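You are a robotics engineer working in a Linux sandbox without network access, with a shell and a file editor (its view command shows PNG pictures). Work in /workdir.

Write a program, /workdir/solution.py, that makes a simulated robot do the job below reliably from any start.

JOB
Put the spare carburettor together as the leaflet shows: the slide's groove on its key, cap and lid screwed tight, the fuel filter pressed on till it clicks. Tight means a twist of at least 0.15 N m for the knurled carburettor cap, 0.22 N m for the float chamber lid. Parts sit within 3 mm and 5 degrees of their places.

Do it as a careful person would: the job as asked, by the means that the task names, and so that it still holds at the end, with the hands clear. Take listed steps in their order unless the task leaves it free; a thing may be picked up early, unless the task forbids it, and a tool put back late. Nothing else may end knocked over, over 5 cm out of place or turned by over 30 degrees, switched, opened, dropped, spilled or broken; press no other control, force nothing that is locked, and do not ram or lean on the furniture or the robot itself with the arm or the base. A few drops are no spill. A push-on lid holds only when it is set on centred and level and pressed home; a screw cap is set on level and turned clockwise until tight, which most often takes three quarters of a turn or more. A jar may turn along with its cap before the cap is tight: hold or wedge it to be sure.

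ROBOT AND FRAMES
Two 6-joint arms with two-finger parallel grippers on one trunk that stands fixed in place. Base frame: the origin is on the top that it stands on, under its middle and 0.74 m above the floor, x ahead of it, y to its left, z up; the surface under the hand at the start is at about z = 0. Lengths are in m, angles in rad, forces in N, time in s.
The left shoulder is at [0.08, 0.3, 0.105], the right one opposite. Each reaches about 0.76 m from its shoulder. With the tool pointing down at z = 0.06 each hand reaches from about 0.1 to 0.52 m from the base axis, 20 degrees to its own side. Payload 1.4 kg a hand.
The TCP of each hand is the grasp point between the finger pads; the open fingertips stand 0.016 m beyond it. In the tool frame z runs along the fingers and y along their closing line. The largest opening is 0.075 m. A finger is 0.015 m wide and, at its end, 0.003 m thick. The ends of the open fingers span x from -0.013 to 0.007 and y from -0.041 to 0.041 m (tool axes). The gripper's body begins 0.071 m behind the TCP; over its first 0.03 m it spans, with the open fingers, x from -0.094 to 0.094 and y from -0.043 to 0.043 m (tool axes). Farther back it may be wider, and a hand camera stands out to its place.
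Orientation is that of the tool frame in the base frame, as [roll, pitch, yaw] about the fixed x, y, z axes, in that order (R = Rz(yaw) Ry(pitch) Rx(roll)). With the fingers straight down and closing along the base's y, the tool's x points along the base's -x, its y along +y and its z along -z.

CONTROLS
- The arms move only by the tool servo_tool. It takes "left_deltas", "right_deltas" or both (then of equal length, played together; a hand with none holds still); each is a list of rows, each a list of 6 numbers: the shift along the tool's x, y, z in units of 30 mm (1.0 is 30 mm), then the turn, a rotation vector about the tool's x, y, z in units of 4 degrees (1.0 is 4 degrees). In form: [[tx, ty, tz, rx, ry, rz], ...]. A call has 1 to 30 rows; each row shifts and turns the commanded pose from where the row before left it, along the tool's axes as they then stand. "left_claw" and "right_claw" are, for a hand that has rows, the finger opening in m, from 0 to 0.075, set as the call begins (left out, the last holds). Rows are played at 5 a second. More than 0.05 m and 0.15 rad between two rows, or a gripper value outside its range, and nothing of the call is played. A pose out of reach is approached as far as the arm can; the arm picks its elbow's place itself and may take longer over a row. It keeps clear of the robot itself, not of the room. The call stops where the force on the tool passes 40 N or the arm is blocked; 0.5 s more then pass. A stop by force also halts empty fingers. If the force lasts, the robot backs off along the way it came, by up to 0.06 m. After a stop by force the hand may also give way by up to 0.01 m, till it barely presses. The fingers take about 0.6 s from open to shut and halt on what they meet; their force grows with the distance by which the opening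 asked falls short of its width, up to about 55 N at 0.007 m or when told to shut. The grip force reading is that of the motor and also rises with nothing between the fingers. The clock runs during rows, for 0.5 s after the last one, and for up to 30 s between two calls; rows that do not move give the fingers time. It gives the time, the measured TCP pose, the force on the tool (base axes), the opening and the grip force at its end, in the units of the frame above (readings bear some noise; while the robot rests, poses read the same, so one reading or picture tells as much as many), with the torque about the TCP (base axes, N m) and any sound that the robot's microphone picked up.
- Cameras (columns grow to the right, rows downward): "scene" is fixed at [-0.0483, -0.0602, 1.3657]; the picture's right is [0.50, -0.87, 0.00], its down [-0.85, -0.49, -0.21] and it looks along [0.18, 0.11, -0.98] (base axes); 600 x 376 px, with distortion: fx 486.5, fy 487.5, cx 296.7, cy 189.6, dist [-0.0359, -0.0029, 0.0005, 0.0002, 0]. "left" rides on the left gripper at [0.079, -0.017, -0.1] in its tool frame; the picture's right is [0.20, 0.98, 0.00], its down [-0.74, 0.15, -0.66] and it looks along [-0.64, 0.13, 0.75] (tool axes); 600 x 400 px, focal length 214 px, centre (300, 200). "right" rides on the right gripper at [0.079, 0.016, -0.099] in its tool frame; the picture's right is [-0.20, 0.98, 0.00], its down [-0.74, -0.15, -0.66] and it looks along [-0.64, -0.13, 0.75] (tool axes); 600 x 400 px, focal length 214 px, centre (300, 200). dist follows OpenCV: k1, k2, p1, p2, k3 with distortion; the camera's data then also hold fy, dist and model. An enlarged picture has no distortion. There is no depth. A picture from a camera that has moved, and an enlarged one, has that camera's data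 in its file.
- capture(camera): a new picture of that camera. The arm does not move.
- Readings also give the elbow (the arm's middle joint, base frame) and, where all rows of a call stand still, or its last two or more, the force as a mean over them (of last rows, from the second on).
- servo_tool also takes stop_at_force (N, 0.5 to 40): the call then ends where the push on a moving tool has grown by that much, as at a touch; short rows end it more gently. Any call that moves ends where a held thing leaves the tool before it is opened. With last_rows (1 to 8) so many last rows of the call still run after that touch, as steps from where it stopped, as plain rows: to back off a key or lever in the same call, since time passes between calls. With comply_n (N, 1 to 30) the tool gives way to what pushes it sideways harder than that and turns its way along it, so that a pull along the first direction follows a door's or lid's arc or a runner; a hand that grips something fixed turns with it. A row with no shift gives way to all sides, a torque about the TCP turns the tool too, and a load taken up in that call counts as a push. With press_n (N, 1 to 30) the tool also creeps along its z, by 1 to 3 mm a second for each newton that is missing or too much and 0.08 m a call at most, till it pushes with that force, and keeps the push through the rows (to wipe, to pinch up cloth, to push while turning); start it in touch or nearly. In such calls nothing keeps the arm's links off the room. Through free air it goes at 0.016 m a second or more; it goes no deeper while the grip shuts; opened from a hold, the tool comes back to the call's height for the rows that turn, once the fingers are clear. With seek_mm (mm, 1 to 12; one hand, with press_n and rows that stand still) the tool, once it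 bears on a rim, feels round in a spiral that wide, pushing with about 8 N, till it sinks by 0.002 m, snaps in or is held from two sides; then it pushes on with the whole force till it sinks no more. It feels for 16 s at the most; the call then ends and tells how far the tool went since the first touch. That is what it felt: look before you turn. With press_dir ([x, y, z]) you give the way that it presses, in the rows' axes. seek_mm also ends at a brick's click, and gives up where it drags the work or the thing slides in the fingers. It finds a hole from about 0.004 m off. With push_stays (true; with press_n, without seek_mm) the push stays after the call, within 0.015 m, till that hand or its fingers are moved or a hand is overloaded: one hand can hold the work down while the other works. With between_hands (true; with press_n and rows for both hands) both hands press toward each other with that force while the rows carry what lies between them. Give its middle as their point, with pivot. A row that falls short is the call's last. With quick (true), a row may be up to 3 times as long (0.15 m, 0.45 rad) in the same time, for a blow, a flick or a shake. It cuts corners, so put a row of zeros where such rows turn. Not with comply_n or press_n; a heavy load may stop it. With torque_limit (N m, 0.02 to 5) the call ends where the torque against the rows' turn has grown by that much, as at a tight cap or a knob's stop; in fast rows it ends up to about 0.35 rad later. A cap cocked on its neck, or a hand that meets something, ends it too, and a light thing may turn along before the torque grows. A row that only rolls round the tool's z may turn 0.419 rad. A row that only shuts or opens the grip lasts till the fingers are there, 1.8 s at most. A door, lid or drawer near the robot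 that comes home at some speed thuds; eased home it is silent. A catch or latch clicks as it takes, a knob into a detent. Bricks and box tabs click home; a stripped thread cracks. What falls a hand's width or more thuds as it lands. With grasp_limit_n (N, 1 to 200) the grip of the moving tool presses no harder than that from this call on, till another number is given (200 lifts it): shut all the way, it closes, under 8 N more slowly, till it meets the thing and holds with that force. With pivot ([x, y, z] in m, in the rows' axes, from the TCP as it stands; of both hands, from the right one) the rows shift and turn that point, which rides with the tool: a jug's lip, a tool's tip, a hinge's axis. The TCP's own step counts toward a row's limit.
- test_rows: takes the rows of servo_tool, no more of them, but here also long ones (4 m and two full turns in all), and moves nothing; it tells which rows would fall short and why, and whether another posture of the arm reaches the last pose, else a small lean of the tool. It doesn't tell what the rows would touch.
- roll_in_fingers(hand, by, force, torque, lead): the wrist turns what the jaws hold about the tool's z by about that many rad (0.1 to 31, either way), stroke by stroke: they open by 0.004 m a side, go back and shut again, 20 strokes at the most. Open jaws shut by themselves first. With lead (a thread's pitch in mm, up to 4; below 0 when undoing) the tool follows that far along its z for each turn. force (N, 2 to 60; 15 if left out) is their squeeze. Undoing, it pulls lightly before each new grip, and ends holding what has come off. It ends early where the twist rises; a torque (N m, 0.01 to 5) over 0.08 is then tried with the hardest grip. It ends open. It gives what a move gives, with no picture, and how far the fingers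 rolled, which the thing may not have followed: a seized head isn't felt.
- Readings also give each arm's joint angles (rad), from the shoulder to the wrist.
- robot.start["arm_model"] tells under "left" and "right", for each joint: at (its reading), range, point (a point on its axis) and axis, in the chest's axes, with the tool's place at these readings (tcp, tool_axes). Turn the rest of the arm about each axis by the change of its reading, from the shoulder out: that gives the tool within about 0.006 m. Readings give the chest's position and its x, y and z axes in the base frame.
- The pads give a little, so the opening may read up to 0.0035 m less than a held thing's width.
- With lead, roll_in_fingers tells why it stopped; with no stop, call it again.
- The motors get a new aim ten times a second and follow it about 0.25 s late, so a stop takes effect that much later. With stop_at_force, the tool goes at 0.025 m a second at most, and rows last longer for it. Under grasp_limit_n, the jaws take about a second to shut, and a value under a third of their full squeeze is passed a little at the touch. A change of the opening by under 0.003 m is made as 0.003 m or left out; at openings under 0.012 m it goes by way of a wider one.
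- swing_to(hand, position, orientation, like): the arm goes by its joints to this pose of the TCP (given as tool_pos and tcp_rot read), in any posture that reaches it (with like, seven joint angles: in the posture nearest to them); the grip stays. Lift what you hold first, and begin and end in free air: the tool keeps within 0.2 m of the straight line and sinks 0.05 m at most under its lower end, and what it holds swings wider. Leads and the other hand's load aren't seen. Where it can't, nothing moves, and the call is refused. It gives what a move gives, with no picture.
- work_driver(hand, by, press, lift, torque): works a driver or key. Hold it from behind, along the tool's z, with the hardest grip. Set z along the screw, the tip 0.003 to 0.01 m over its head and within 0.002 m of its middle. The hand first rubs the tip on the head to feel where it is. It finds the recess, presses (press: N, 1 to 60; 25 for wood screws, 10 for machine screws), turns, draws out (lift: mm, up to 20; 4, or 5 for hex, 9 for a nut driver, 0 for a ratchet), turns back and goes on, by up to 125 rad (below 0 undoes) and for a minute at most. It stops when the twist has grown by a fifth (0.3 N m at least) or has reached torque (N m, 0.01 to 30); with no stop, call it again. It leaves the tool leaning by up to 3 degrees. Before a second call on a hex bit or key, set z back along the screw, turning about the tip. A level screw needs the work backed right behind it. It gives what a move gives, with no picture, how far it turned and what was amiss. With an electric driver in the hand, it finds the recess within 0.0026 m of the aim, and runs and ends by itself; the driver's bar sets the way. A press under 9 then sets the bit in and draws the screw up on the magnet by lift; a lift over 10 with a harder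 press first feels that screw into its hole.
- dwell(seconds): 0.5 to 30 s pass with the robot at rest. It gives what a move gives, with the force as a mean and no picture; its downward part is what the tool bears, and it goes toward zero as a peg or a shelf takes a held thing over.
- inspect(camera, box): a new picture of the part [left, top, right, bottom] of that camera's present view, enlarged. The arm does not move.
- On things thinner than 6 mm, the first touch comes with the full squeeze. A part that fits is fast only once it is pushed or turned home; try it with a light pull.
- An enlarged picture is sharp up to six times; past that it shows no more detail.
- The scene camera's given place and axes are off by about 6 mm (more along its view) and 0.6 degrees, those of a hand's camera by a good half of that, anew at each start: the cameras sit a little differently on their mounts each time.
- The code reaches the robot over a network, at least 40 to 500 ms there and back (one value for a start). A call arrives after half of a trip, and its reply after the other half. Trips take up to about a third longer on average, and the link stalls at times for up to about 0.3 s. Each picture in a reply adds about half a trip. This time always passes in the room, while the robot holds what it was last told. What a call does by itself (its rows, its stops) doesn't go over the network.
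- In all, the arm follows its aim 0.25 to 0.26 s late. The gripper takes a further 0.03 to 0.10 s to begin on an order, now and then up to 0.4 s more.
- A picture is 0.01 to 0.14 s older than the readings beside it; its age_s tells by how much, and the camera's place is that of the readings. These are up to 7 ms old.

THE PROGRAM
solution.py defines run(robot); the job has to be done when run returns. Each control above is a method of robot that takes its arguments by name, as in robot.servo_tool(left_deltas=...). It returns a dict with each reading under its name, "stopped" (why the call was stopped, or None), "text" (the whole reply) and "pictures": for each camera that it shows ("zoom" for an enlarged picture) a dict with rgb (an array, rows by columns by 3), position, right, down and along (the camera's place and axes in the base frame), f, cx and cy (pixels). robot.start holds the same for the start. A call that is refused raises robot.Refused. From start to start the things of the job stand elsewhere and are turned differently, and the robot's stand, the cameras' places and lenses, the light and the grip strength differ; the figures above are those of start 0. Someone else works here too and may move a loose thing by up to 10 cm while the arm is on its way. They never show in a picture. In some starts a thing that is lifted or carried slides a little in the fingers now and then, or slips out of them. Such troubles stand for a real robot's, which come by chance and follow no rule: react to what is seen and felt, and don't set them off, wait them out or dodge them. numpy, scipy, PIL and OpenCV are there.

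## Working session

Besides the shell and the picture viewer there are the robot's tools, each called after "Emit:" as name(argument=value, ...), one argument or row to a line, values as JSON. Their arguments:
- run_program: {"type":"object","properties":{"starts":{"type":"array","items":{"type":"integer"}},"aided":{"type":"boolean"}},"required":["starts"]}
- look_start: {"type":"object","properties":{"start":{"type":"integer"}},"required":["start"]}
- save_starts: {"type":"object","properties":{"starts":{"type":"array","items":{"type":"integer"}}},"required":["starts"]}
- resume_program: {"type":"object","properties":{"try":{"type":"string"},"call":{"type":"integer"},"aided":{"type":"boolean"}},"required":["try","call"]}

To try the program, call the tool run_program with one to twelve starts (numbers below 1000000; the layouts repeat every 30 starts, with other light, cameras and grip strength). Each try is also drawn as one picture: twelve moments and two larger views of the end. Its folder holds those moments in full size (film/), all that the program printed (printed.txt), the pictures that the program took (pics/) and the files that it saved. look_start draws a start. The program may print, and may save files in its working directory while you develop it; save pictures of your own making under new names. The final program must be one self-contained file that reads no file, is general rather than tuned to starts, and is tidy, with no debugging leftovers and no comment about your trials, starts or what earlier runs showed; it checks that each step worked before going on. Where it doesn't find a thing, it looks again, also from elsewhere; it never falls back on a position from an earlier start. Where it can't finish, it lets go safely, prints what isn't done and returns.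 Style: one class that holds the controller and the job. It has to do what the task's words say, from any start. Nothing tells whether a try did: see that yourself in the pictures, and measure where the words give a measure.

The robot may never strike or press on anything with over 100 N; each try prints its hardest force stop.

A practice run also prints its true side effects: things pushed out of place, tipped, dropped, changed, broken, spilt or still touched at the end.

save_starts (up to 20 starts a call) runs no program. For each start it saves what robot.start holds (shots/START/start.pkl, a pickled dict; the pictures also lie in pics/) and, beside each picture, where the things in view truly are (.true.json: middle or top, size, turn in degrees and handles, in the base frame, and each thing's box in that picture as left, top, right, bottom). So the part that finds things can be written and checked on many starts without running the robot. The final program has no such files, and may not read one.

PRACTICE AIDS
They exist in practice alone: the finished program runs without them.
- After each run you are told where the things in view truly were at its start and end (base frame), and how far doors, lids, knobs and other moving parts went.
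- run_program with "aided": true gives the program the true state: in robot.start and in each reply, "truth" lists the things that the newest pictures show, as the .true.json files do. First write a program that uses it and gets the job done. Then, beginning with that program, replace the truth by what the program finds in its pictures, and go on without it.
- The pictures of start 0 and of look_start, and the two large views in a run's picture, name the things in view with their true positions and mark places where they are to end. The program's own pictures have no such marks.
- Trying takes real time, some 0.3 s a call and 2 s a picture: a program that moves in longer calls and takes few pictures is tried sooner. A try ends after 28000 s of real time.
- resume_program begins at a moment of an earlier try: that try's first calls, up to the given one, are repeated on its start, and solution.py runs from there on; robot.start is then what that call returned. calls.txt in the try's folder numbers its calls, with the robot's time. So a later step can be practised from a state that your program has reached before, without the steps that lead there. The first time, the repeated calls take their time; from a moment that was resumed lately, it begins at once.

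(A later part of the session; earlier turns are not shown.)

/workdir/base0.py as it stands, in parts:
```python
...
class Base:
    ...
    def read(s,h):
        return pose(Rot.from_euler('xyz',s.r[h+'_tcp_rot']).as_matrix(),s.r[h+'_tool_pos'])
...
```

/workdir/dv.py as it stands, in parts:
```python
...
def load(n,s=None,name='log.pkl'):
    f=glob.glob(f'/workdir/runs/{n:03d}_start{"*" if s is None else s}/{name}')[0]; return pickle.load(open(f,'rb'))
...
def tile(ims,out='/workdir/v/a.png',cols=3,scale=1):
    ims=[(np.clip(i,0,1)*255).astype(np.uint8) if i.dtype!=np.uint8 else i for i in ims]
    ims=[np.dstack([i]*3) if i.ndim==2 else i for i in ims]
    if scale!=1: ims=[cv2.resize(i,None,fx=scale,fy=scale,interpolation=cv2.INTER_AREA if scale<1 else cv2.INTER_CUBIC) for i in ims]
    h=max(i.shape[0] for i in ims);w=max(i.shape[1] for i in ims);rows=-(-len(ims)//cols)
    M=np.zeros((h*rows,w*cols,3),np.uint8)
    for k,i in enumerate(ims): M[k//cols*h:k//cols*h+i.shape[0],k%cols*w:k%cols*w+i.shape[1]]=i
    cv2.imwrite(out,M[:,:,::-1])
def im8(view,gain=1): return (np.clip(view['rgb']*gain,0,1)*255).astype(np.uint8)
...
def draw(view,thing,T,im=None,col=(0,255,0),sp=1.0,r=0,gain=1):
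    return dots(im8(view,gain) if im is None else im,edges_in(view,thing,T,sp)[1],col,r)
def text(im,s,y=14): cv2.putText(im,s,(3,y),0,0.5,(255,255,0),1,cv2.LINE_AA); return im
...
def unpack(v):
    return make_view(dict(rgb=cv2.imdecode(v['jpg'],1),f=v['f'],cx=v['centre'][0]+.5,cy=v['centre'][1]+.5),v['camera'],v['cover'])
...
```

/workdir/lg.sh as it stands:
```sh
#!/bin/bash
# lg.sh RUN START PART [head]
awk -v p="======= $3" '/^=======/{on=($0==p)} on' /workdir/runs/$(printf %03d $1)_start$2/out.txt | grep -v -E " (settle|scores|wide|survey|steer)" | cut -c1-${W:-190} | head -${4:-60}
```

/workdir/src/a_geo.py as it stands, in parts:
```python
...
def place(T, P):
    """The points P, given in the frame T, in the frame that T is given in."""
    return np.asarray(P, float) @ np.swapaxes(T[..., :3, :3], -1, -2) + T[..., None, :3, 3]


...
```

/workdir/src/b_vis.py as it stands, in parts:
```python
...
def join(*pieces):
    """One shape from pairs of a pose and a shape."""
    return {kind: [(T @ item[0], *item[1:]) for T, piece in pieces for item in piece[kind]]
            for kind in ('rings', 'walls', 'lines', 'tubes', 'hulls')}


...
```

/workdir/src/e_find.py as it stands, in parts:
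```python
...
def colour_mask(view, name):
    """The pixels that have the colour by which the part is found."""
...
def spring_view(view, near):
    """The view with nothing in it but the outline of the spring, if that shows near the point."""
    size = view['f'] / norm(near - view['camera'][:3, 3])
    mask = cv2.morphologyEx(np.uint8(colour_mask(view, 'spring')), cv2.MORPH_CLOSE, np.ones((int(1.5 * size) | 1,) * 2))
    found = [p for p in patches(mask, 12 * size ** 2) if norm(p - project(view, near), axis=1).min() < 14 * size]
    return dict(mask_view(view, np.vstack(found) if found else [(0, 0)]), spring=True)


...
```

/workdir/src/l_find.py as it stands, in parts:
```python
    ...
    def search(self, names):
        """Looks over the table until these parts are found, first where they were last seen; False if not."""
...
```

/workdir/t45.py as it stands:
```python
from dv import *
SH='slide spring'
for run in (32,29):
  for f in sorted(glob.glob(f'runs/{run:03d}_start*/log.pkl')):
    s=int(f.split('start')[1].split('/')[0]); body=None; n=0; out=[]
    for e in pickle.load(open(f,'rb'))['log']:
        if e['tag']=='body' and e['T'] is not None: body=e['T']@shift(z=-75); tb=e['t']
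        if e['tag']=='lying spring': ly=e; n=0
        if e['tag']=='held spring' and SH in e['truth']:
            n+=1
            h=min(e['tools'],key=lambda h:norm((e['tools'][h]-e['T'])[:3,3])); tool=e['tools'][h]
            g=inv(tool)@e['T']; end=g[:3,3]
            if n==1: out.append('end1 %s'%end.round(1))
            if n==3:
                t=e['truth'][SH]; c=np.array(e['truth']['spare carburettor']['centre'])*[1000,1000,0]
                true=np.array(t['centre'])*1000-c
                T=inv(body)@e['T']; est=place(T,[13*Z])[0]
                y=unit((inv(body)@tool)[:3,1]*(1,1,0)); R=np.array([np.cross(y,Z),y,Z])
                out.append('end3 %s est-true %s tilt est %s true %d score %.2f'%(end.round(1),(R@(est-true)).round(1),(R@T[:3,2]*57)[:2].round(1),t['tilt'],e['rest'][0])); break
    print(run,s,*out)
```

Emit:
run_program(
  starts=[0,1,2,4,6,9,11,12,13,15,16,19],
  aided=true,
)

```text
start 0: the program ran to its end; ended at 654 s after 369 calls; force stops 0; side effects: none; picture: runs/042_start0/film.png
truly, at the start (base frame, m): spare carburettor middle [0.285, 0.077, 0.046], turned -90.0 degrees; throttle slide middle [0.207, 0.473, 0.017], turned -106.0 degrees; jet needle middle [0.385, 0.297, 0.033], turned -90.0 degrees; slide spring middle [0.391, 0.221, 0.005], turned -11.0 degrees; brass float middle [0.197, -0.235, 0.018], turned -164.0 degrees; red fibre washer middle [0.3, -0.233, 0.018], turned -90.0 degrees; float chamber lid middle [0.405, -0.192, 0.022], turned -144.0 degrees; fuel filter middle [0.461, -0.055, 0.01], turned -133.0 degrees; slide parts board middle [0.345, 0.342, 0.023], turned -90.0 degrees; float parts board middle [0.345, -0.188, 0.01], turned -90.0 degrees; carburettor leaflet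 middle [0.614, 0.039, 0.133], turned -95.0 degrees
truly, at the end (base frame, m): spare carburettor middle [0.285, 0.077, 0.046], turned -90.0 degrees; jet needle middle [0.285, 0.107, 0.054], turned -21.0 degrees; slide spring middle [0.285, 0.107, 0.079], turned 153.0 degrees; brass float middle [0.197, -0.235, 0.018], turned -164.0 degrees; red fibre washer middle [0.3, -0.233, 0.018], turned -90.0 degrees; knurled carburettor cap middle [0.285, 0.107, 0.096], turned -131.0 degrees; float chamber lid middle [0.405, -0.192, 0.022], turned -144.0 degrees; fuel filter middle [0.461, -0.055, 0.01], turned -133.0 degrees; slide parts board middle [0.345, 0.342, 0.023], turned -90.0 degrees; float parts board middle [0.345, -0.188, 0.01], turned -90.0 degrees
['slide', 'needle', 'spring', 'cap']
CHECKPOINT cap 368

start 1: the program ran to its end; ended at 483 s after 280 calls; force stops 0; side effects: none; picture: runs/042_start1/film.png
truly, at the start (base frame, m): spare carburettor middle [0.235, 0.027, 0.046], turned -90.0 degrees; throttle slide middle [0.242, 0.366, 0.026], turned -124.0 degrees; slide spring middle [0.39, 0.193, 0.013], turned 37.0 degrees; brass float middle [0.14, -0.191, 0.018], turned 129.0 degrees; red fibre washer middle [0.25, -0.283, 0.018], turned -90.0 degrees; knurled carburettor cap middle [0.335, 0.174, 0.013], turned 56.0 degrees; float chamber lid middle [0.178, -0.264, 0.018], turned -86.0 degrees; fuel filter middle [0.285, -0.097, 0.01], turned 102.0 degrees; float parts board middle [0.295, -0.238, 0.01], turned -90.0 degrees; slide parts board middle [0.244, 0.347, 0.023], turned -78.0 degrees; carburettor leaflet middle [0.517, -0.027, 0.133], turned -91.0 degrees
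truly, at the end (base frame, m): spare carburettor middle [0.235, 0.027, 0.046], turned -90.0 degrees; slide spring middle [0.236, 0.056, 0.079], turned 34.0 degrees; brass float middle [0.14, -0.191, 0.018], turned 129.0 degrees; red fibre washer middle [0.25, -0.283, 0.018], turned -90.0 degrees; knurled carburettor cap middle [0.235, 0.057, 0.096], turned -13.0 degrees; float chamber lid middle [0.178, -0.264, 0.018], turned -86.0 degrees; fuel filter middle [0.285, -0.097, 0.01], turned 102.0 degrees; slide parts board middle [0.244, 0.347, 0.023], turned -78.0 degrees; float parts board middle [0.295, -0.238, 0.01], turned -90.0 degrees; carburettor leaflet middle [0.517, -0.027, 0.133], turned -91.0 degrees
['slide', 'needle', 'spring', 'cap']
CHECKPOINT cap 279

start 2: the program ran to its end; ended at 530 s after 299 calls; force stops 0; side effects: none; picture: runs/042_start2/film.png
truly, at the start (base frame, m): spare carburettor middle [0.235, 0.027, 0.046], turned -90.0 degrees; throttle slide middle [0.437, 0.43, 0.017], turned -107.0 degrees; jet needle middle [0.335, 0.247, 0.033], turned -90.0 degrees; slide spring middle [0.321, 0.133, 0.013], turned 14.0 degrees; brass float middle [0.367, -0.114, 0.018], turned 117.0 degrees; red fibre washer middle [0.23, -0.292, 0.018], turned -92.0 degrees; knurled carburettor cap middle [0.447, 0.357, 0.013], turned 97.0 degrees; float chamber lid middle [0.225, -0.141, 0.021], turned 90.0 degrees; fuel filter middle [0.143, -0.247, 0.01], turned 68.0 degrees; slide parts board middle [0.295, 0.292, 0.023], turned -90.0 degrees; float parts board middle [0.277, -0.249, 0.01], turned -92.0 degrees; carburettor leaflet middle [0.537, 0.031, 0.133], turned -98.0 degrees
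truly, at the end (base frame, m): spare carburettor middle [0.235, 0.027, 0.046], turned -90.0 degrees; throttle slide middle [0.235, 0.057, 0.067], turned -89.0 degrees; jet needle middle [0.236, 0.057, 0.054], turned -92.0 degrees; brass float middle [0.367, -0.114, 0.018], turned 117.0 degrees; red fibre washer middle [0.23, -0.292, 0.018], turned -92.0 degrees; knurled carburettor cap middle [0.235, 0.057, 0.096], turned -156.0 degrees; float chamber lid middle [0.225, -0.141, 0.021], turned 90.0 degrees; fuel filter middle [0.143, -0.247, 0.01], turned 68.0 degrees; slide parts board middle [0.295, 0.292, 0.023], turned -90.0 degrees; float parts board middle [0.277, -0.249, 0.01], turned -92.0 degrees; carburettor leaflet middle [0.537, 0.031, 0.133], turned -98.0 degrees
['slide', 'needle', 'spring', 'cap']
CHECKPOINT cap 298

start 4: the program ran to its end; ended at 431 s after 252 calls; force stops 0; side effects: none; picture: runs/042_start4/film.png
truly, at the start (base frame, m): spare carburettor middle [0.285, 0.077, 0.046], turned -90.0 degrees; throttle slide middle [0.411, 0.209, 0.017], turned 27.0 degrees; jet needle middle [0.385, 0.297, 0.033], turned -90.0 degrees; slide spring middle [0.223, 0.287, 0.013], turned -99.0 degrees; brass float middle [0.266, -0.058, 0.018], turned -120.0 degrees; red fibre washer middle [0.273, -0.251, 0.018], turned -84.0 degrees; knurled carburettor cap middle [0.468, 0.38, 0.013], turned 13.0 degrees; float chamber lid middle [0.486, -0.221, 0.013], turned 141.0 degrees; fuel filter middle [0.305, -0.326, 0.01], turned 47.0 degrees; slide parts board middle [0.345, 0.342, 0.023], turned -90.0 degrees; float parts board middle [0.313, -0.202, 0.01], turned -84.0 degrees; carburettor leaflet middle [0.609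, 0.089, 0.133], turned -95.0 degrees
truly, at the end (base frame, m): spare carburettor middle [0.285, 0.077, 0.046], turned -90.0 degrees; throttle slide middle [0.285, 0.107, 0.067], turned -92.0 degrees; jet needle middle [0.285, 0.106, 0.054], turned -51.0 degrees; brass float middle [0.266, -0.058, 0.018], turned -120.0 degrees; red fibre washer middle [0.273, -0.251, 0.018], turned -84.0 degrees; knurled carburettor cap middle [0.285, 0.107, 0.096], turned -119.0 degrees; float chamber lid middle [0.486, -0.221, 0.013], turned 141.0 degrees; fuel filter middle [0.305, -0.326, 0.01], turned 47.0 degrees; slide parts board middle [0.346, 0.342, 0.023], turned -90.0 degrees; float parts board middle [0.313, -0.202, 0.01], turned -84.0 degrees; carburettor leaflet middle [0.609, 0.089, 0.133], turned -95.0 degrees
['slide', 'needle', 'spring', 'cap']
CHECKPOINT cap 251

start 6: the program ran to its end; ended at 650 s after 356 calls; force stops 0; side effects: none; picture: runs/042_start6/film.png
truly, at the start (base frame, m): spare carburettor middle [0.285, 0.027, 0.046], turned -90.0 degrees; throttle slide middle [0.325, 0.398, 0.026], turned 42.0 degrees; jet needle middle [0.364, 0.303, 0.033], turned -87.0 degrees; slide spring middle [0.349, 0.341, 0.022], turned 41.0 degrees; brass float middle [0.266, -0.381, 0.018], turned 174.0 degrees; red fibre washer middle [0.3, -0.283, 0.018], turned -90.0 degrees; knurled carburettor cap middle [0.405, 0.32, 0.022], turned -109.0 degrees; float chamber lid middle [0.391, -0.229, 0.022], turned -105.0 degrees; fuel filter middle [0.22, -0.278, 0.01], turned 101.0 degrees; float parts board middle [0.345, -0.238, 0.01], turned -90.0 degrees; slide parts board middle [0.322, 0.346, 0.023], turned -87.0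 degrees; carburettor leaflet middle [0.586, -0.101, 0.133], turned -94.0 degrees
truly, at the end (base frame, m): spare carburettor middle [0.285, 0.027, 0.046], turned -90.0 degrees; throttle slide middle [0.285, 0.057, 0.067], turned -90.0 degrees; jet needle middle [0.286, 0.057, 0.054], turned -91.0 degrees; slide spring middle [0.286, 0.056, 0.079], turned 34.0 degrees; brass float middle [0.266, -0.381, 0.018], turned 174.0 degrees; red fibre washer middle [0.3, -0.283, 0.018], turned -90.0 degrees; knurled carburettor cap middle [0.285, 0.057, 0.096], turned 136.0 degrees; float chamber lid middle [0.391, -0.229, 0.022], turned -105.0 degrees; fuel filter middle [0.22, -0.278, 0.01], turned 101.0 degrees; slide parts board middle [0.322, 0.346, 0.023], turned -87.0 degrees; float parts board middle [0.345, -0.238, 0.01], turned -90.0 degrees; carburettor leaflet middle [0.586, -0.101, 0.133], turned -94.0 degrees
['slide', 'needle', 'spring', 'cap']
CHECKPOINT cap 354

start 9: the program ran to its end; ended at 543 s after 310 calls; force stops 0; side effects: none; picture: runs/042_start9/film.png
truly, at the start (base frame, m): spare carburettor middle [0.235, 0.077, 0.046], turned -90.0 degrees; throttle slide middle [0.334, 0.323, 0.026], turned -25.0 degrees; slide spring middle [0.305, 0.405, 0.022], turned 28.0 degrees; brass float middle [0.286, -0.071, 0.018], turned 58.0 degrees; red fibre washer middle [0.254, -0.266, 0.018], turned -83.0 degrees; knurled carburettor cap middle [0.306, 0.506, 0.019], turned -28.0 degrees; float chamber lid middle [0.343, -0.227, 0.022], turned 48.0 degrees; fuel filter middle [0.248, -0.342, 0.011], turned -90.0 degrees; float parts board middle [0.293, -0.216, 0.01], turned -83.0 degrees; slide parts board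 middle [0.273, 0.398, 0.023], turned -122.0 degrees; carburettor leaflet middle [0.535, 0.018, 0.133], turned -94.0 degrees
truly, at the end (base frame, m): spare carburettor middle [0.235, 0.077, 0.046], turned -90.0 degrees; throttle slide middle [0.235, 0.107, 0.067], turned -90.0 degrees; slide spring middle [0.235, 0.106, 0.079], turned 2.0 degrees; brass float middle [0.286, -0.071, 0.018], turned 58.0 degrees; red fibre washer middle [0.254, -0.266, 0.018], turned -83.0 degrees; knurled carburettor cap middle [0.235, 0.107, 0.096], turned -137.0 degrees; float chamber lid middle [0.343, -0.227, 0.022], turned 48.0 degrees; fuel filter middle [0.248, -0.342, 0.011], turned -90.0 degrees; slide parts board middle [0.273, 0.399, 0.023], turned -122.0 degrees; float parts board middle [0.293, -0.216, 0.01], turned -83.0 degrees
['slide', 'needle', 'spring', 'cap']
CHECKPOINT cap 309

start 11: the program ran to its end; ended at 509 s after 259 calls; force stops 0; side effects: none; picture: runs/042_start11/film.png
truly, at the start (base frame, m): spare carburettor middle [0.285, -0.073, 0.046], turned -90.0 degrees; throttle slide middle [0.283, 0.299, 0.026], turned -175.0 degrees; jet needle middle [0.372, 0.167, 0.033], turned -94.0 degrees; slide spring middle [0.355, 0.204, 0.022], turned 65.0 degrees; brass float middle [0.238, -0.199, 0.018], turned 16.0 degrees; red fibre washer middle [0.3, -0.383, 0.018], turned -90.0 degrees; knurled carburettor cap middle [0.493, 0.259, 0.013], turned -99.0 degrees; float chamber lid middle [0.461, -0.193, 0.013], turned 77.0 degrees; fuel filter middle [0.364, -0.463, 0.01], turned -29.0 degrees; float parts board middle [0.345, -0.338, 0.01], turned -90.0 degrees; slide parts board middle [0.335, 0.215, 0.023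], turned -94.0 degrees; carburettor leaflet middle [0.625, -0.079, 0.133], turned -90.0 degrees
truly, at the end (base frame, m): spare carburettor middle [0.285, -0.073, 0.046], turned -90.0 degrees; jet needle middle [0.285, -0.043, 0.054], turned -55.0 degrees; slide spring middle [0.285, -0.043, 0.079], turned 72.0 degrees; brass float middle [0.238, -0.199, 0.018], turned 16.0 degrees; red fibre washer middle [0.3, -0.383, 0.018], turned -90.0 degrees; knurled carburettor cap middle [0.285, -0.043, 0.096], turned 147.0 degrees; float chamber lid middle [0.461, -0.193, 0.013], turned 77.0 degrees; fuel filter middle [0.364, -0.463, 0.01], turned -29.0 degrees; float parts board middle [0.345, -0.338, 0.01], turned -90.0 degrees; slide parts board middle [0.335, 0.215, 0.023], turned -94.0 degrees; carburettor leaflet middle [0.625, -0.079, 0.133], turned -90.0 degrees
['slide', 'needle', 'spring', 'cap']
CHECKPOINT cap 257

start 12: the program ran to its end; ended at 436 s after 250 calls; force stops 0; side effects: none; picture: runs/042_start12/film.png
truly, at the start (base frame, m): spare carburettor middle [0.185, 0.027, 0.046], turned -90.0 degrees; throttle slide middle [0.194, 0.337, 0.026], turned -42.0 degrees; slide spring middle [0.376, 0.296, 0.013], turned -67.0 degrees; brass float middle [0.337, -0.165, 0.027], turned 125.0 degrees; red fibre washer middle [0.2, -0.283, 0.018], turned -90.0 degrees; knurled carburettor cap middle [0.288, 0.228, 0.022], turned -94.0 degrees; float chamber lid middle [0.153, -0.393, 0.013], turned -30.0 degrees; fuel filter middle [0.209, -0.175, 0.019], turned -62.0 degrees; float parts board middle [0.245, -0.238, 0.01], turned -90.0 degrees; slide parts board middle [0.22, 0.312, 0.023], turned -90.0 degrees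; carburettor leaflet middle [0.488, -0.037, 0.133], turned -90.0 degrees
truly, at the end (base frame, m): spare carburettor middle [0.185, 0.027, 0.046], turned -90.0 degrees; slide spring middle [0.185, 0.057, 0.079], turned 76.0 degrees; brass float middle [0.337, -0.165, 0.027], turned 125.0 degrees; red fibre washer middle [0.2, -0.283, 0.018], turned -90.0 degrees; knurled carburettor cap middle [0.185, 0.057, 0.096], turned -131.0 degrees; fuel filter middle [0.209, -0.175, 0.019], turned -62.0 degrees; slide parts board middle [0.22, 0.312, 0.023], turned -90.0 degrees; float parts board middle [0.245, -0.238, 0.01], turned -90.0 degrees; carburettor leaflet middle [0.488, -0.037, 0.133], turned -90.0 degrees
['slide', 'needle', 'spring', 'cap']
CHECKPOINT cap 248

start 13: the program ran to its end; ended at 420 s after 256 calls; force stops 0; side effects: none; picture: runs/042_start13/film.png
truly, at the start (base frame, m): spare carburettor middle [0.285, 0.027, 0.046], turned -90.0 degrees; throttle slide middle [0.195, 0.408, 0.017], turned 23.0 degrees; jet needle middle [0.385, 0.247, 0.033], turned -90.0 degrees; slide spring middle [0.199, 0.264, 0.013], turned 8.0 degrees; brass float middle [0.229, -0.137, 0.023], turned 49.0 degrees; red fibre washer middle [0.265, -0.29, 0.018], turned -76.0 degrees; knurled carburettor cap middle [0.485, 0.302, 0.013], turned 16.0 degrees; float chamber lid middle [0.305, -0.124, 0.02], turned -65.0 degrees; fuel filter middle [0.202, -0.229, 0.019], turned 12.0 degrees; slide parts board middle [0.345, 0.292, 0.023], turned -90.0 degrees; float parts board middle [0.298, -0.236, 0.01], turned -76.0 degrees; carburettor leaflet middle [0.588, 0.028, 0.133], turned -91.0 degrees
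truly, at the end (base frame, m): spare carburettor middle [0.285, 0.027, 0.046], turned -90.0 degrees; jet needle middle [0.285, 0.057, 0.054], turned -69.0 degrees; brass float middle [0.229, -0.137, 0.023], turned 49.0 degrees; red fibre washer middle [0.265, -0.29, 0.018], turned -76.0 degrees; knurled carburettor cap middle [0.285, 0.057, 0.096], turned -86.0 degrees; float chamber lid middle [0.305, -0.124, 0.02], turned -65.0 degrees; fuel filter middle [0.202, -0.229, 0.019], turned 12.0 degrees; slide parts board middle [0.345, 0.292, 0.023], turned -90.0 degrees; float parts board middle [0.298, -0.236, 0.01], turned -76.0 degrees; carburettor leaflet middle [0.588, 0.028, 0.133], turned -91.0 degrees
['slide', 'needle', 'spring', 'cap']
CHECKPOINT cap 255

start 15: the program ran to its end; ended at 578 s after 305 calls; force stops 0; side effects: none; picture: runs/042_start15/film.png
truly, at the start (base frame, m): spare carburettor middle [0.285, -0.073, 0.046], turned -90.0 degrees; throttle slide middle [0.307, 0.342, 0.017], turned -116.0 degrees; jet needle middle [0.385, 0.147, 0.033], turned -90.0 degrees; slide spring middle [0.443, 0.071, 0.013], turned -28.0 degrees; brass float middle [0.403, -0.243, 0.027], turned 145.0 degrees; red fibre washer middle [0.3, -0.383, 0.018], turned -90.0 degrees; knurled carburettor cap middle [0.462, 0.271, 0.013], turned -61.0 degrees; float chamber lid middle [0.484, -0.326, 0.013], turned 119.0 degrees; fuel filter middle [0.217, -0.35, 0.01], turned -167.0 degrees; float parts board middle [0.345, -0.338, 0.01], turned -90.0 degrees; slide parts board middle [0.345, 0.192, 0.023], turned -90.0 degrees; carburettor leaflet middle [0.602, 0.005, 0.133], turned -92.0 degrees
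truly, at the end (base frame, m): spare carburettor middle [0.285, -0.073, 0.046], turned -90.0 degrees; throttle slide middle [0.285, -0.043, 0.067], turned -91.0 degrees; jet needle middle [0.285, -0.043, 0.054], turned -73.0 degrees; slide spring middle [0.286, -0.043, 0.079], turned -36.0 degrees; brass float middle [0.403, -0.243, 0.027], turned 145.0 degrees; red fibre washer middle [0.3, -0.383, 0.018], turned -90.0 degrees; knurled carburettor cap middle [0.285, -0.043, 0.096], turned -150.0 degrees; float chamber lid middle [0.484, -0.326, 0.013], turned 119.0 degrees; fuel filter middle [0.217, -0.35, 0.01], turned -167.0 degrees; float parts board middle [0.345, -0.338, 0.01], turned -90.0 degrees; slide parts board middle [0.345, 0.192, 0.023], turned -90.0 degrees
['slide', 'needle', 'spring', 'cap']
CHECKPOINT cap 303

start 16: the program ran to its end; ended at 458 s after 273 calls; force stops 0; side effects: none; picture: runs/042_start16/film.png
truly, at the start (base frame, m): spare carburettor middle [0.285, -0.023, 0.046], turned -90.0 degrees; throttle slide middle [0.215, 0.191, 0.017], turned 71.0 degrees; jet needle middle [0.385, 0.197, 0.033], turned -90.0 degrees; slide spring middle [0.279, 0.379, 0.013], turned -172.0 degrees; brass float middle [0.274, -0.207, 0.027], turned 170.0 degrees; red fibre washer middle [0.296, -0.326, 0.018], turned -85.0 degrees; knurled carburettor cap middle [0.389, 0.341, 0.022], turned 98.0 degrees; float chamber lid middle [0.195, -0.358, 0.013], turned 134.0 degrees; fuel filter middle [0.488, -0.163, 0.01], turned 80.0 degrees; slide parts board middle [0.345, 0.242, 0.023], turned -90.0 degrees; float parts board middle [0.337, -0.278, 0.01], turned -85.0 degrees; carburettor leaflet middle [0.63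, -0.04, 0.133], turned -91.0 degrees
truly, at the end (base frame, m): spare carburettor middle [0.285, -0.023, 0.046], turned -90.0 degrees; jet needle middle [0.286, 0.007, 0.054], turned -58.0 degrees; brass float middle [0.274, -0.207, 0.027], turned 170.0 degrees; red fibre washer middle [0.296, -0.326, 0.018], turned -85.0 degrees; knurled carburettor cap middle [0.285, 0.007, 0.096], turned -4.0 degrees; float chamber lid middle [0.195, -0.358, 0.013], turned 134.0 degrees; fuel filter middle [0.488, -0.163, 0.01], turned 80.0 degrees; float parts board middle [0.337, -0.278, 0.01], turned -85.0 degrees; slide parts board middle [0.345, 0.242, 0.023], turned -90.0 degrees
['slide', 'needle', 'spring', 'cap']
CHECKPOINT cap 271

start 19: the program ran to its end; ended at 872 s after 390 calls; force stops 0; side effects: none; picture: runs/042_start19/film.png
truly, at the start (base frame, m): spare carburettor middle [0.285, 0.127, 0.046], turned -90.0 degrees; jet needle middle [0.346, 0.391, 0.033], turned -81.0 degrees; slide spring middle [0.274, 0.378, 0.022], turned 98.0 degrees; brass float middle [0.266, -0.022, 0.018], turned 94.0 degrees; red fibre washer middle [0.298, -0.215, 0.018], turned -91.0 degrees; knurled carburettor cap middle [0.398, 0.491, 0.018], turned -112.0 degrees; float chamber lid middle [0.387, -0.081, 0.022], turned 139.0 degrees; fuel filter middle [0.314, -0.109, 0.019], turned 83.0 degrees; float parts board middle [0.344, -0.17, 0.01], turned -91.0 degrees; slide parts board middle [0.299, 0.428, 0.023], turned -81.0 degrees; carburettor leaflet middle [0.595, 0.21, 0.133], turned -81.0 degrees
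truly, at the end (base frame, m): spare carburettor middle [0.285, 0.127, 0.046], turned -90.0 degrees; jet needle middle [0.285, 0.157, 0.054], turned -84.0 degrees; brass float middle [0.266, -0.022, 0.018], turned 94.0 degrees; red fibre washer middle [0.298, -0.215, 0.018], turned -91.0 degrees; knurled carburettor cap middle [0.285, 0.157, 0.096], turned 179.0 degrees; float chamber lid middle [0.387, -0.081, 0.022], turned 139.0 degrees; fuel filter middle [0.314, -0.109, 0.019], turned 83.0 degrees; slide parts board middle [0.299, 0.428, 0.023], turned -81.0 degrees; float parts board middle [0.344, -0.17, 0.01], turned -91.0 degrees; carburettor leaflet middle [0.595, 0.21, 0.133], turned -81.0 degrees
['slide', 'needle', 'spring', 'cap']
CHECKPOINT cap 389
```

```bash
cd /workdir; cat > sm.py <<'E'
import sys,glob,re
run=int(sys.argv[1])
for f in sorted(glob.glob(f'/workdir/runs/{run:03d}_start*/out.txt'),key=lambda f:int(re.search(r'start(\d+)',f).group(1))):
    s=re.search(r'start(\d+)',f).group(1); o=[]
    for sec in open(f).read().split('======= ')[1:]:
        n=sec.split('\n')[0][:3]; c=lambda k:len(re.findall(k,sec))
        t=''.join(' %s%d'%(a,c(k)) for a,k,m in (('p',' plan ',1),('i',' inserted ',1),('LOST',' LOST',0),('NOPLAN','NO PLAN',0),('NOWAY','NO WAY',0),('NOROUTE','NO ROUTE',0),('NOLONGER','NO LONGER',0),('!','   ! ',0),('site',' site ',1),('TROUBLE','TROUBLE',0),('Traceback','Traceback',0),('thud','thud',0)) if c(k)>m)
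        if t: o.append(n+':'+t)
    print(s,' | '.join(o))
E
python3 sm.py 42; W=170 ./lg.sh 42 0 spring 60 | grep -v " body "
```

```text
0 spr: p2 i4 | cap: !1
1 sli: p2 NOWAY2 | cap: !2
2 spr: i3 | cap: !1
4 cap: !1
6 spr: i3 | cap: !1
9 spr: i3 | cap: !1
11 cap: !1
12 cap: !1
13 cap: !1
15 cap: !1
16 cap: !1
19 sli: p5 | spr: i3 | cap: !1
======= spring
  185 #112 spot 0.7763117 spring [396.41 207.98   4.89] 89.99
  185 #112 plan spring left [180.  90.] 2 -2.79 0.19 (array([153.5 ,  88.74,   5.71]), array([0.5 , 0.87, 0.  ]))
  212 #115 lying spring 0.8876316 [-0.   -1.24 -1.9  -0.95 -0.04  0.  ]
  217 #119 lying spring 0.90136164 [ 0.    0.03  1.37  0.77 -0.04 -0.  ]
  224 #123 grip 9.90 54.90
  227 #125 held spring 0.31 [-0.   -0.73 -0.05] [-0.02  0.04 -0.51] 9.90 54.80
  240 #128 held spring 0.32 [ 0.   -0.73  0.21] [-0.02 -0.09 -0.52] 9.90 54.70
  260 #137 spot 0.74756014 spring [159.6   99.02   4.82] 90.05
  260 #137 plan spring left [  0. -65.] 2 -2.28 -0.62 None
  274 #141 lying spring 0.82928723 [-0.02 -1.07 -1.61  0.43  0.04 -0.  ]
  279 #145 lying spring 0.8197911 [ 0.    0.02 -0.13 -0.25 -0.02  0.  ]
  286 #149 grip 9.90 54.60
  289 #151 held spring 0.78 [-0.05 -4.77  0.09] [ 0.24  0.13 -0.87] 9.90 54.80
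  289 #151 seat ease -0.72 80.50
  299 #155 held spring 0.73 [0.32 0.49 0.09] [ 0.06  0.27 -0.19] 9.90 55.00
  304 #160 held spring 0.72 [ 0.2   0.32 -0.21] [ 0.08 -0.02 -0.1 ] 9.90 55.60
  328 #179 blocked 0.00 [ 0.95 -0.67  3.8 ] [1.3  0.85 0.  ] [0.85 1.54 1.28 1.52 1.49 1.37 1.71 2.58 1.82 1.37 1.54 1.96 1.14 1.58 1.97 2.75 3.8 ]
  328 #179 inserted 3.80 80.50 False False
  330 #182 held spring 0.72 [-0.11  0.68 -0.04] [ 0.15 -0.01 -0.23] 9.90 54.80
  335 #187 held spring 0.72 [-0.13  0.81 -0.  ] [ 0.2  -0.01 -0.26] 9.90 54.30
  360 #206 blocked -0.00 [1.6  0.07 3.27] [-0.46  1.93  0.  ] [0.27 1.13 1.47 0.74 0.99 1.34 0.52 0.67 0.8  0.55 1.32 1.44 1.05 0.83 1.14 2.32 3.27]
  360 #206 inserted 3.27 80.50 False False
  361 #209 held spring 0.72 [-0.06  0.66 -0.08] [ 0.17 -0.03 -0.21] 9.90 55.00
  367 #214 held spring 0.72 [-0.    0.14 -0.08] [ 0.03 -0.01 -0.05] 9.90 54.90
  391 #233 blocked -0.00 [ 1.03 -0.72  2.81] [ 0.35 -0.56  0.  ] [-0.29  0.3   0.13  0.61  0.38  0.45  0.21 -0.04 -0.35  0.17 -0.22  0.18  0.59  0.62  0.78  1.84  2.81]
  391 #233 inserted 2.81 80.50 False False
  392 #236 held spring 0.71 [ 0.17 -5.34 -0.05] [-1.46  0.11  1.69] 9.90 55.30
  398 #241 held spring 0.74 [-0.06  0.23 -0.1 ] [ 0.12 -0.06 -0.03] 9.90 55.30
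  422 #260 sunk [-0.72 -0.7  -0.59 -0.25  0.47  0.3  -1.04 -0.8  -0.87 -0.23  0.27 -0.47 -0.83 -0.68  0.29  0.13  0.09]
  422 #260 inserted 0.09 80.50 False False
  433 #265 site spring 0.8888054 [-0.35 -0.04  2.76  1.41 -1.18 -0.  ]
   TRUE spring [ 0. 30. 79.] yaw 153.0 tilt 0 [0.066, 0.092] {}
CHECKPOINT spring 265
```

```bash
cd /workdir && for s in 2 6 9 19; do echo "-- $s"; W=150 ./lg.sh 42 $s spring 60 | grep -E "blocked|inserted|plan|sunk" | cut -c1-75; done; sed -i 's/for run in (32,29)/for run in map(int,sys.argv[1:])/' t45.py; python3 t45.py 42; W=170 ./lg.sh 42 1 slide 40 | grep -v " body "; W=170 ./lg.sh 42 19 slide 70 | grep -E "plan|spot|LOST|NO |inserted"
```

```text
-- 2
  177 #105 plan spring left [0. 0.] 1 0.13 0.32 None
  234 #140 blocked 4.82 [-0.21  1.64  2.91] [-0.65  0.57  0.  ] [ 0.35 -0.4
  234 #140 inserted 7.73 78.00 False False
  258 #161 blocked 4.81 [-0.57  1.37  3.72] [-0.92  0.78  0.  ] [0.17 0.98 
  258 #161 inserted 8.53 78.00 False False
  287 #186 sunk [-0.77 -0.23 -0.14 -0.14  0.29  0.17 -0.21  0.01 -0.48  0.0
  287 #186 inserted 0.08 78.00 False False
-- 6
  205 #113 plan spring left [310. -10.] 1 -0.12 0.16 None
  272 #151 blocked 2.89 [ 0.76 -1.01  4.59] [0.1  0.16 0.  ] [1.18 0.9  1.2
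  272 #151 inserted 7.48 76.00 False False
  303 #175 blocked 4.38 [-0.8   0.32  3.89] [-0.38  0.46  0.  ] [-0.44  0.0
  303 #175 inserted 8.27 76.00 False False
  338 #202 sunk [-0.31 -0.02  0.74 -0.47 -0.18 -0.65 -0.34  0.41 -0.55  0.4
  338 #202 inserted 0.10 76.00 False False
-- 9
  187 #112 plan spring left [330. -10.] 1 -0.13 0.15 None
  246 #149 blocked 2.95 [ 0.31 -0.96  3.72] [0.51 0.38 0.  ] [-0.24  0.07  
  246 #149 inserted 6.67 76.00 False False
  276 #174 blocked 2.89 [ 0.92 -1.09  3.2 ] [0.14 0.45 0.  ] [-0.17 -0.12  
  276 #174 inserted 6.08 76.00 False False
  308 #201 sunk [-0.99 -0.18 -1.2  -0.37 -0.33 -0.43 -0.68 -0.51  0.29  0.1
  308 #201 inserted 0.27 76.00 False False
-- 19
  549 #211 plan spring left [310.  -5.] 1 0.07 0.24 None
  606 #246 blocked 2.37 [-0.45  0.15  3.06] [-1.2   0.84  0.  ] [-0.14  0.2
  606 #246 inserted 5.43 78.00 False False
  630 #267 blocked 3.63 [-1.8   2.05  3.24] [-2.25  1.87  0.  ] [-0.    0.3
  630 #267 inserted 6.87 78.00 False False
  659 #293 sunk [0.43 1.21 1.1  1.3  0.38 0.26 0.66 0.35 0.54 0.68 0.62 0.4
  659 #293 inserted 0.42 78.00 False False
42 0 end1 [-24.4   0.   13.9] end1 [18.8  0.2 22.1] end3 [18.9  0.4 21.8] est-true [-1.9  0.4  0.3] tilt est [0.2 0.3] true 5 score 0.72
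42 1 end1 [ 0.6  0.1 34.9] end3 [ 2.3 -0.3 32.6] est-true [-0.5 -0.7  1.1] tilt est [-1.4 -0.1] true 6 score 0.74
42 11 end1 [ 0.9 -0.5 33.4] end3 [ 1.2 -0.5 33.2] est-true [-1.1  0.   1.4] tilt est [ 0.2 -0.1] true 2 score 0.71
42 12 end1 [ 0.1 -0.1 33.7] end3 [ 0.8 -0.5 32.5] est-true [-0.8 -0.6  1.4] tilt est [-1.1 -0.2] true 5 score 0.70
42 13 end1 [ 1.9 -0.2 30.7] end3 [ 0.1 -0.1 33. ] est-true [0.2 0.3 0.4] tilt est [-4.9 -0.1] true 5 score 0.72
42 15 end1 [ 4.   0.2 33.7] end3 [ 3.6  0.1 34.2] est-true [ 0.5  0.3 -0.1] tilt est [-1.4  0.2] true 3 score 0.71
42 16 end1 [-0.1  0.  32.9] end3 [ 0.6 -0.2 31.8] est-true [0.5 0.4 1.1] tilt est [3.9 0.7] true 2 score 0.64
42 19 end1 [ 1.2 -0.3 33.5] end3 [ 0.4 -0.1 35. ] est-true [-0.4 -0.5  0.4] tilt est [-7.3  0.3] true 7 score 0.72
42 2 end1 [-0.3 -0.3 32.6] end3 [ 1.4 -0.9 30. ] est-true [-0.7 -0.4  4.1] tilt est [6.3 0.3] true 4 score 0.70
42 4 end1 [-0.3  0.1 32.7] end3 [-1.9  0.  34.8] est-true [ 0.4 -0.2 -0.1] tilt est [-3.7 -0.1] true 4 score 0.73
42 6 end1 [ 1.8 -0.2 34.6] end3 [ 2.9 -0.3 33.5] est-true [-0.1  0.3  0.7] tilt est [2.  0.2] true 1 score 0.74
42 9 end1 [ 2.5  0.1 35.3] end3 [ 4.1 -0.3 33.2] est-true [ 1.2  0.2 -0.3] tilt est [0.3 0.1] true 7 score 0.69
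======= slide
   13 #5 spot 0.63 slide [248.25 374.17  25.69] 0.26
   13 #5 plan slide left [ 0. -5.] 0 -0.16 0.24 None
   22 #8 lying slide 0.70 [ 0.98 -0.43  0.16  0.4   0.79 -2.63]
   27 #12 lying slide 0.65 [-0.8   0.61  0.01  0.15  0.19  0.31]
   34 #16 grip 18.70 53.70
   37 #18 held slide 0.67 [ 0.1  -1.26  0.15] [ 0.03 -0.11 -1.38] 18.70 53.70
   37 #18 seat ease -inf 70
   37 #18 NO WAY
   37 #18 seat ease -inf 70
   37 #18 NO WAY
   39 #20 held slide 0.63 [0.13 1.13 0.04] [-0.28  0.08  0.86] 18.70 53.60
   56 #29 spot 0.79 slide [249.15 373.66  26.3 ] 0.69
   56 #29 plan slide left [ 0. -5.] 0 -0.13 0.27 None
   67 #32 lying slide 0.67 [ 0.56  0.54  1.08 -0.37  0.64  1.47]
   72 #36 lying slide 0.64 [ 0.43 -0.27 -0.04  0.06  0.09 -0.08]
   78 #40 grip 18.70 54.10
   81 #42 held slide 0.64 [ 0.18 -0.01  0.07] [0.27 0.03 0.1 ] 18.70 54.30
   81 #42 seat ease 0.28 70
   90 #46 held slide 0.66 [ 0.05 -0.13  0.31] [ 0.32 -0.13 -0.54] 18.70 53.60
   95 #51 held slide 0.69 [ 0.02 -0.02  0.07] [ 0.06 -0.03 -0.09] 18.70 53.80
  119 #72 sunk [0.48 0.73 0.38 1.35 0.18 0.75 0.31 0.56 1.12 1.27 0.41 1.08 1.94 1.89 0.85 0.8  1.76 0.41 1.57]
  119 #73 held slide 0.68 [-0.2  -0.03 -0.24] [-0.13  0.15  0.17] 18.70 54.20
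  119 #73 inserted 1.41 70 False False
  126 #78 site slide 0.98 [ 0.08  0.03  0.17 -0.18  0.64 -0.  ]
   TRUE slide [ 0. 30. 67.] yaw -90.0 tilt 0 [0.05, 0.084] {}
CHECKPOINT slide 78
   14 #5 spot 0.78 slide [194.97 415.17  10.29] 89.29
   14 #5 plan slide left [180.  90.] 3 -4.16 0.40 (array([162.95,  23.26,  10.  ]), array([-0.17,  0.98,  0.  ]))
  104 #31 spot 0.78 slide [160.31  40.02  10.51] 87.42
  104 #31 plan slide left [180.  50.] 2 -2.00 -0.45 (array([160., 140.,   0.]), array([0., 0., 1.]))
  183 #48 spot 0.71 slide [80.8  93.41 15.  ] 85.87
  190 #50 spot 0.72 slide [80.78 96.03 11.39] 86.22
  190 #50 plan slide left [180.  85.] 3 -4.47 0.18 (array([162.95,  23.26,  10.  ]), array([-0.17,  0.98,  0.  ]))
  292 #78 spot 0.74 slide [160.68  39.07  10.65] 87.25
  292 #78 plan slide left [180.  50.] 2 -2.00 -0.45 (array([160., 140.,   0.]), array([0., 0., 1.]))
  387 #106 spot 0.84 slide [159.24 140.04  19.44] 0.31
  387 #106 plan slide left [60.  0.] 0 0.07 0.41 None
  450 #148 inserted -0.12 70 False False
```

```bash
cd /workdir && python3 - <<'E'
from dv import *
ims=[]
for s in (2,6,9,19,13,4):
    es=[e for e in load(42,s)['log'] if e['tag']=='held spring']
    for e in (es[0],es[2]):
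        v=unpack(e['view']); sv=spring_view(v,place(e['T'],[13*Z])[0])
        im=im8(v,1.5); m=colour_mask(v,'spring')
        cs,_=cv2.findContours(np.uint8(sv['soft'][...,0]>.5),cv2.RETR_EXTERNAL,cv2.CHAIN_APPROX_NONE); cv2.drawContours(im,cs,-1,(255,0,0),1)
        im=draw(v,e['thing'],e['T'],im,r=1,sp=1.0)
        ims.append(text(im[40:380,170:430].copy(),'%d %.2f'%(s,e['rest'][0])))
tile(ims,cols=6,scale=1)
E
```

```text
(no output)
```

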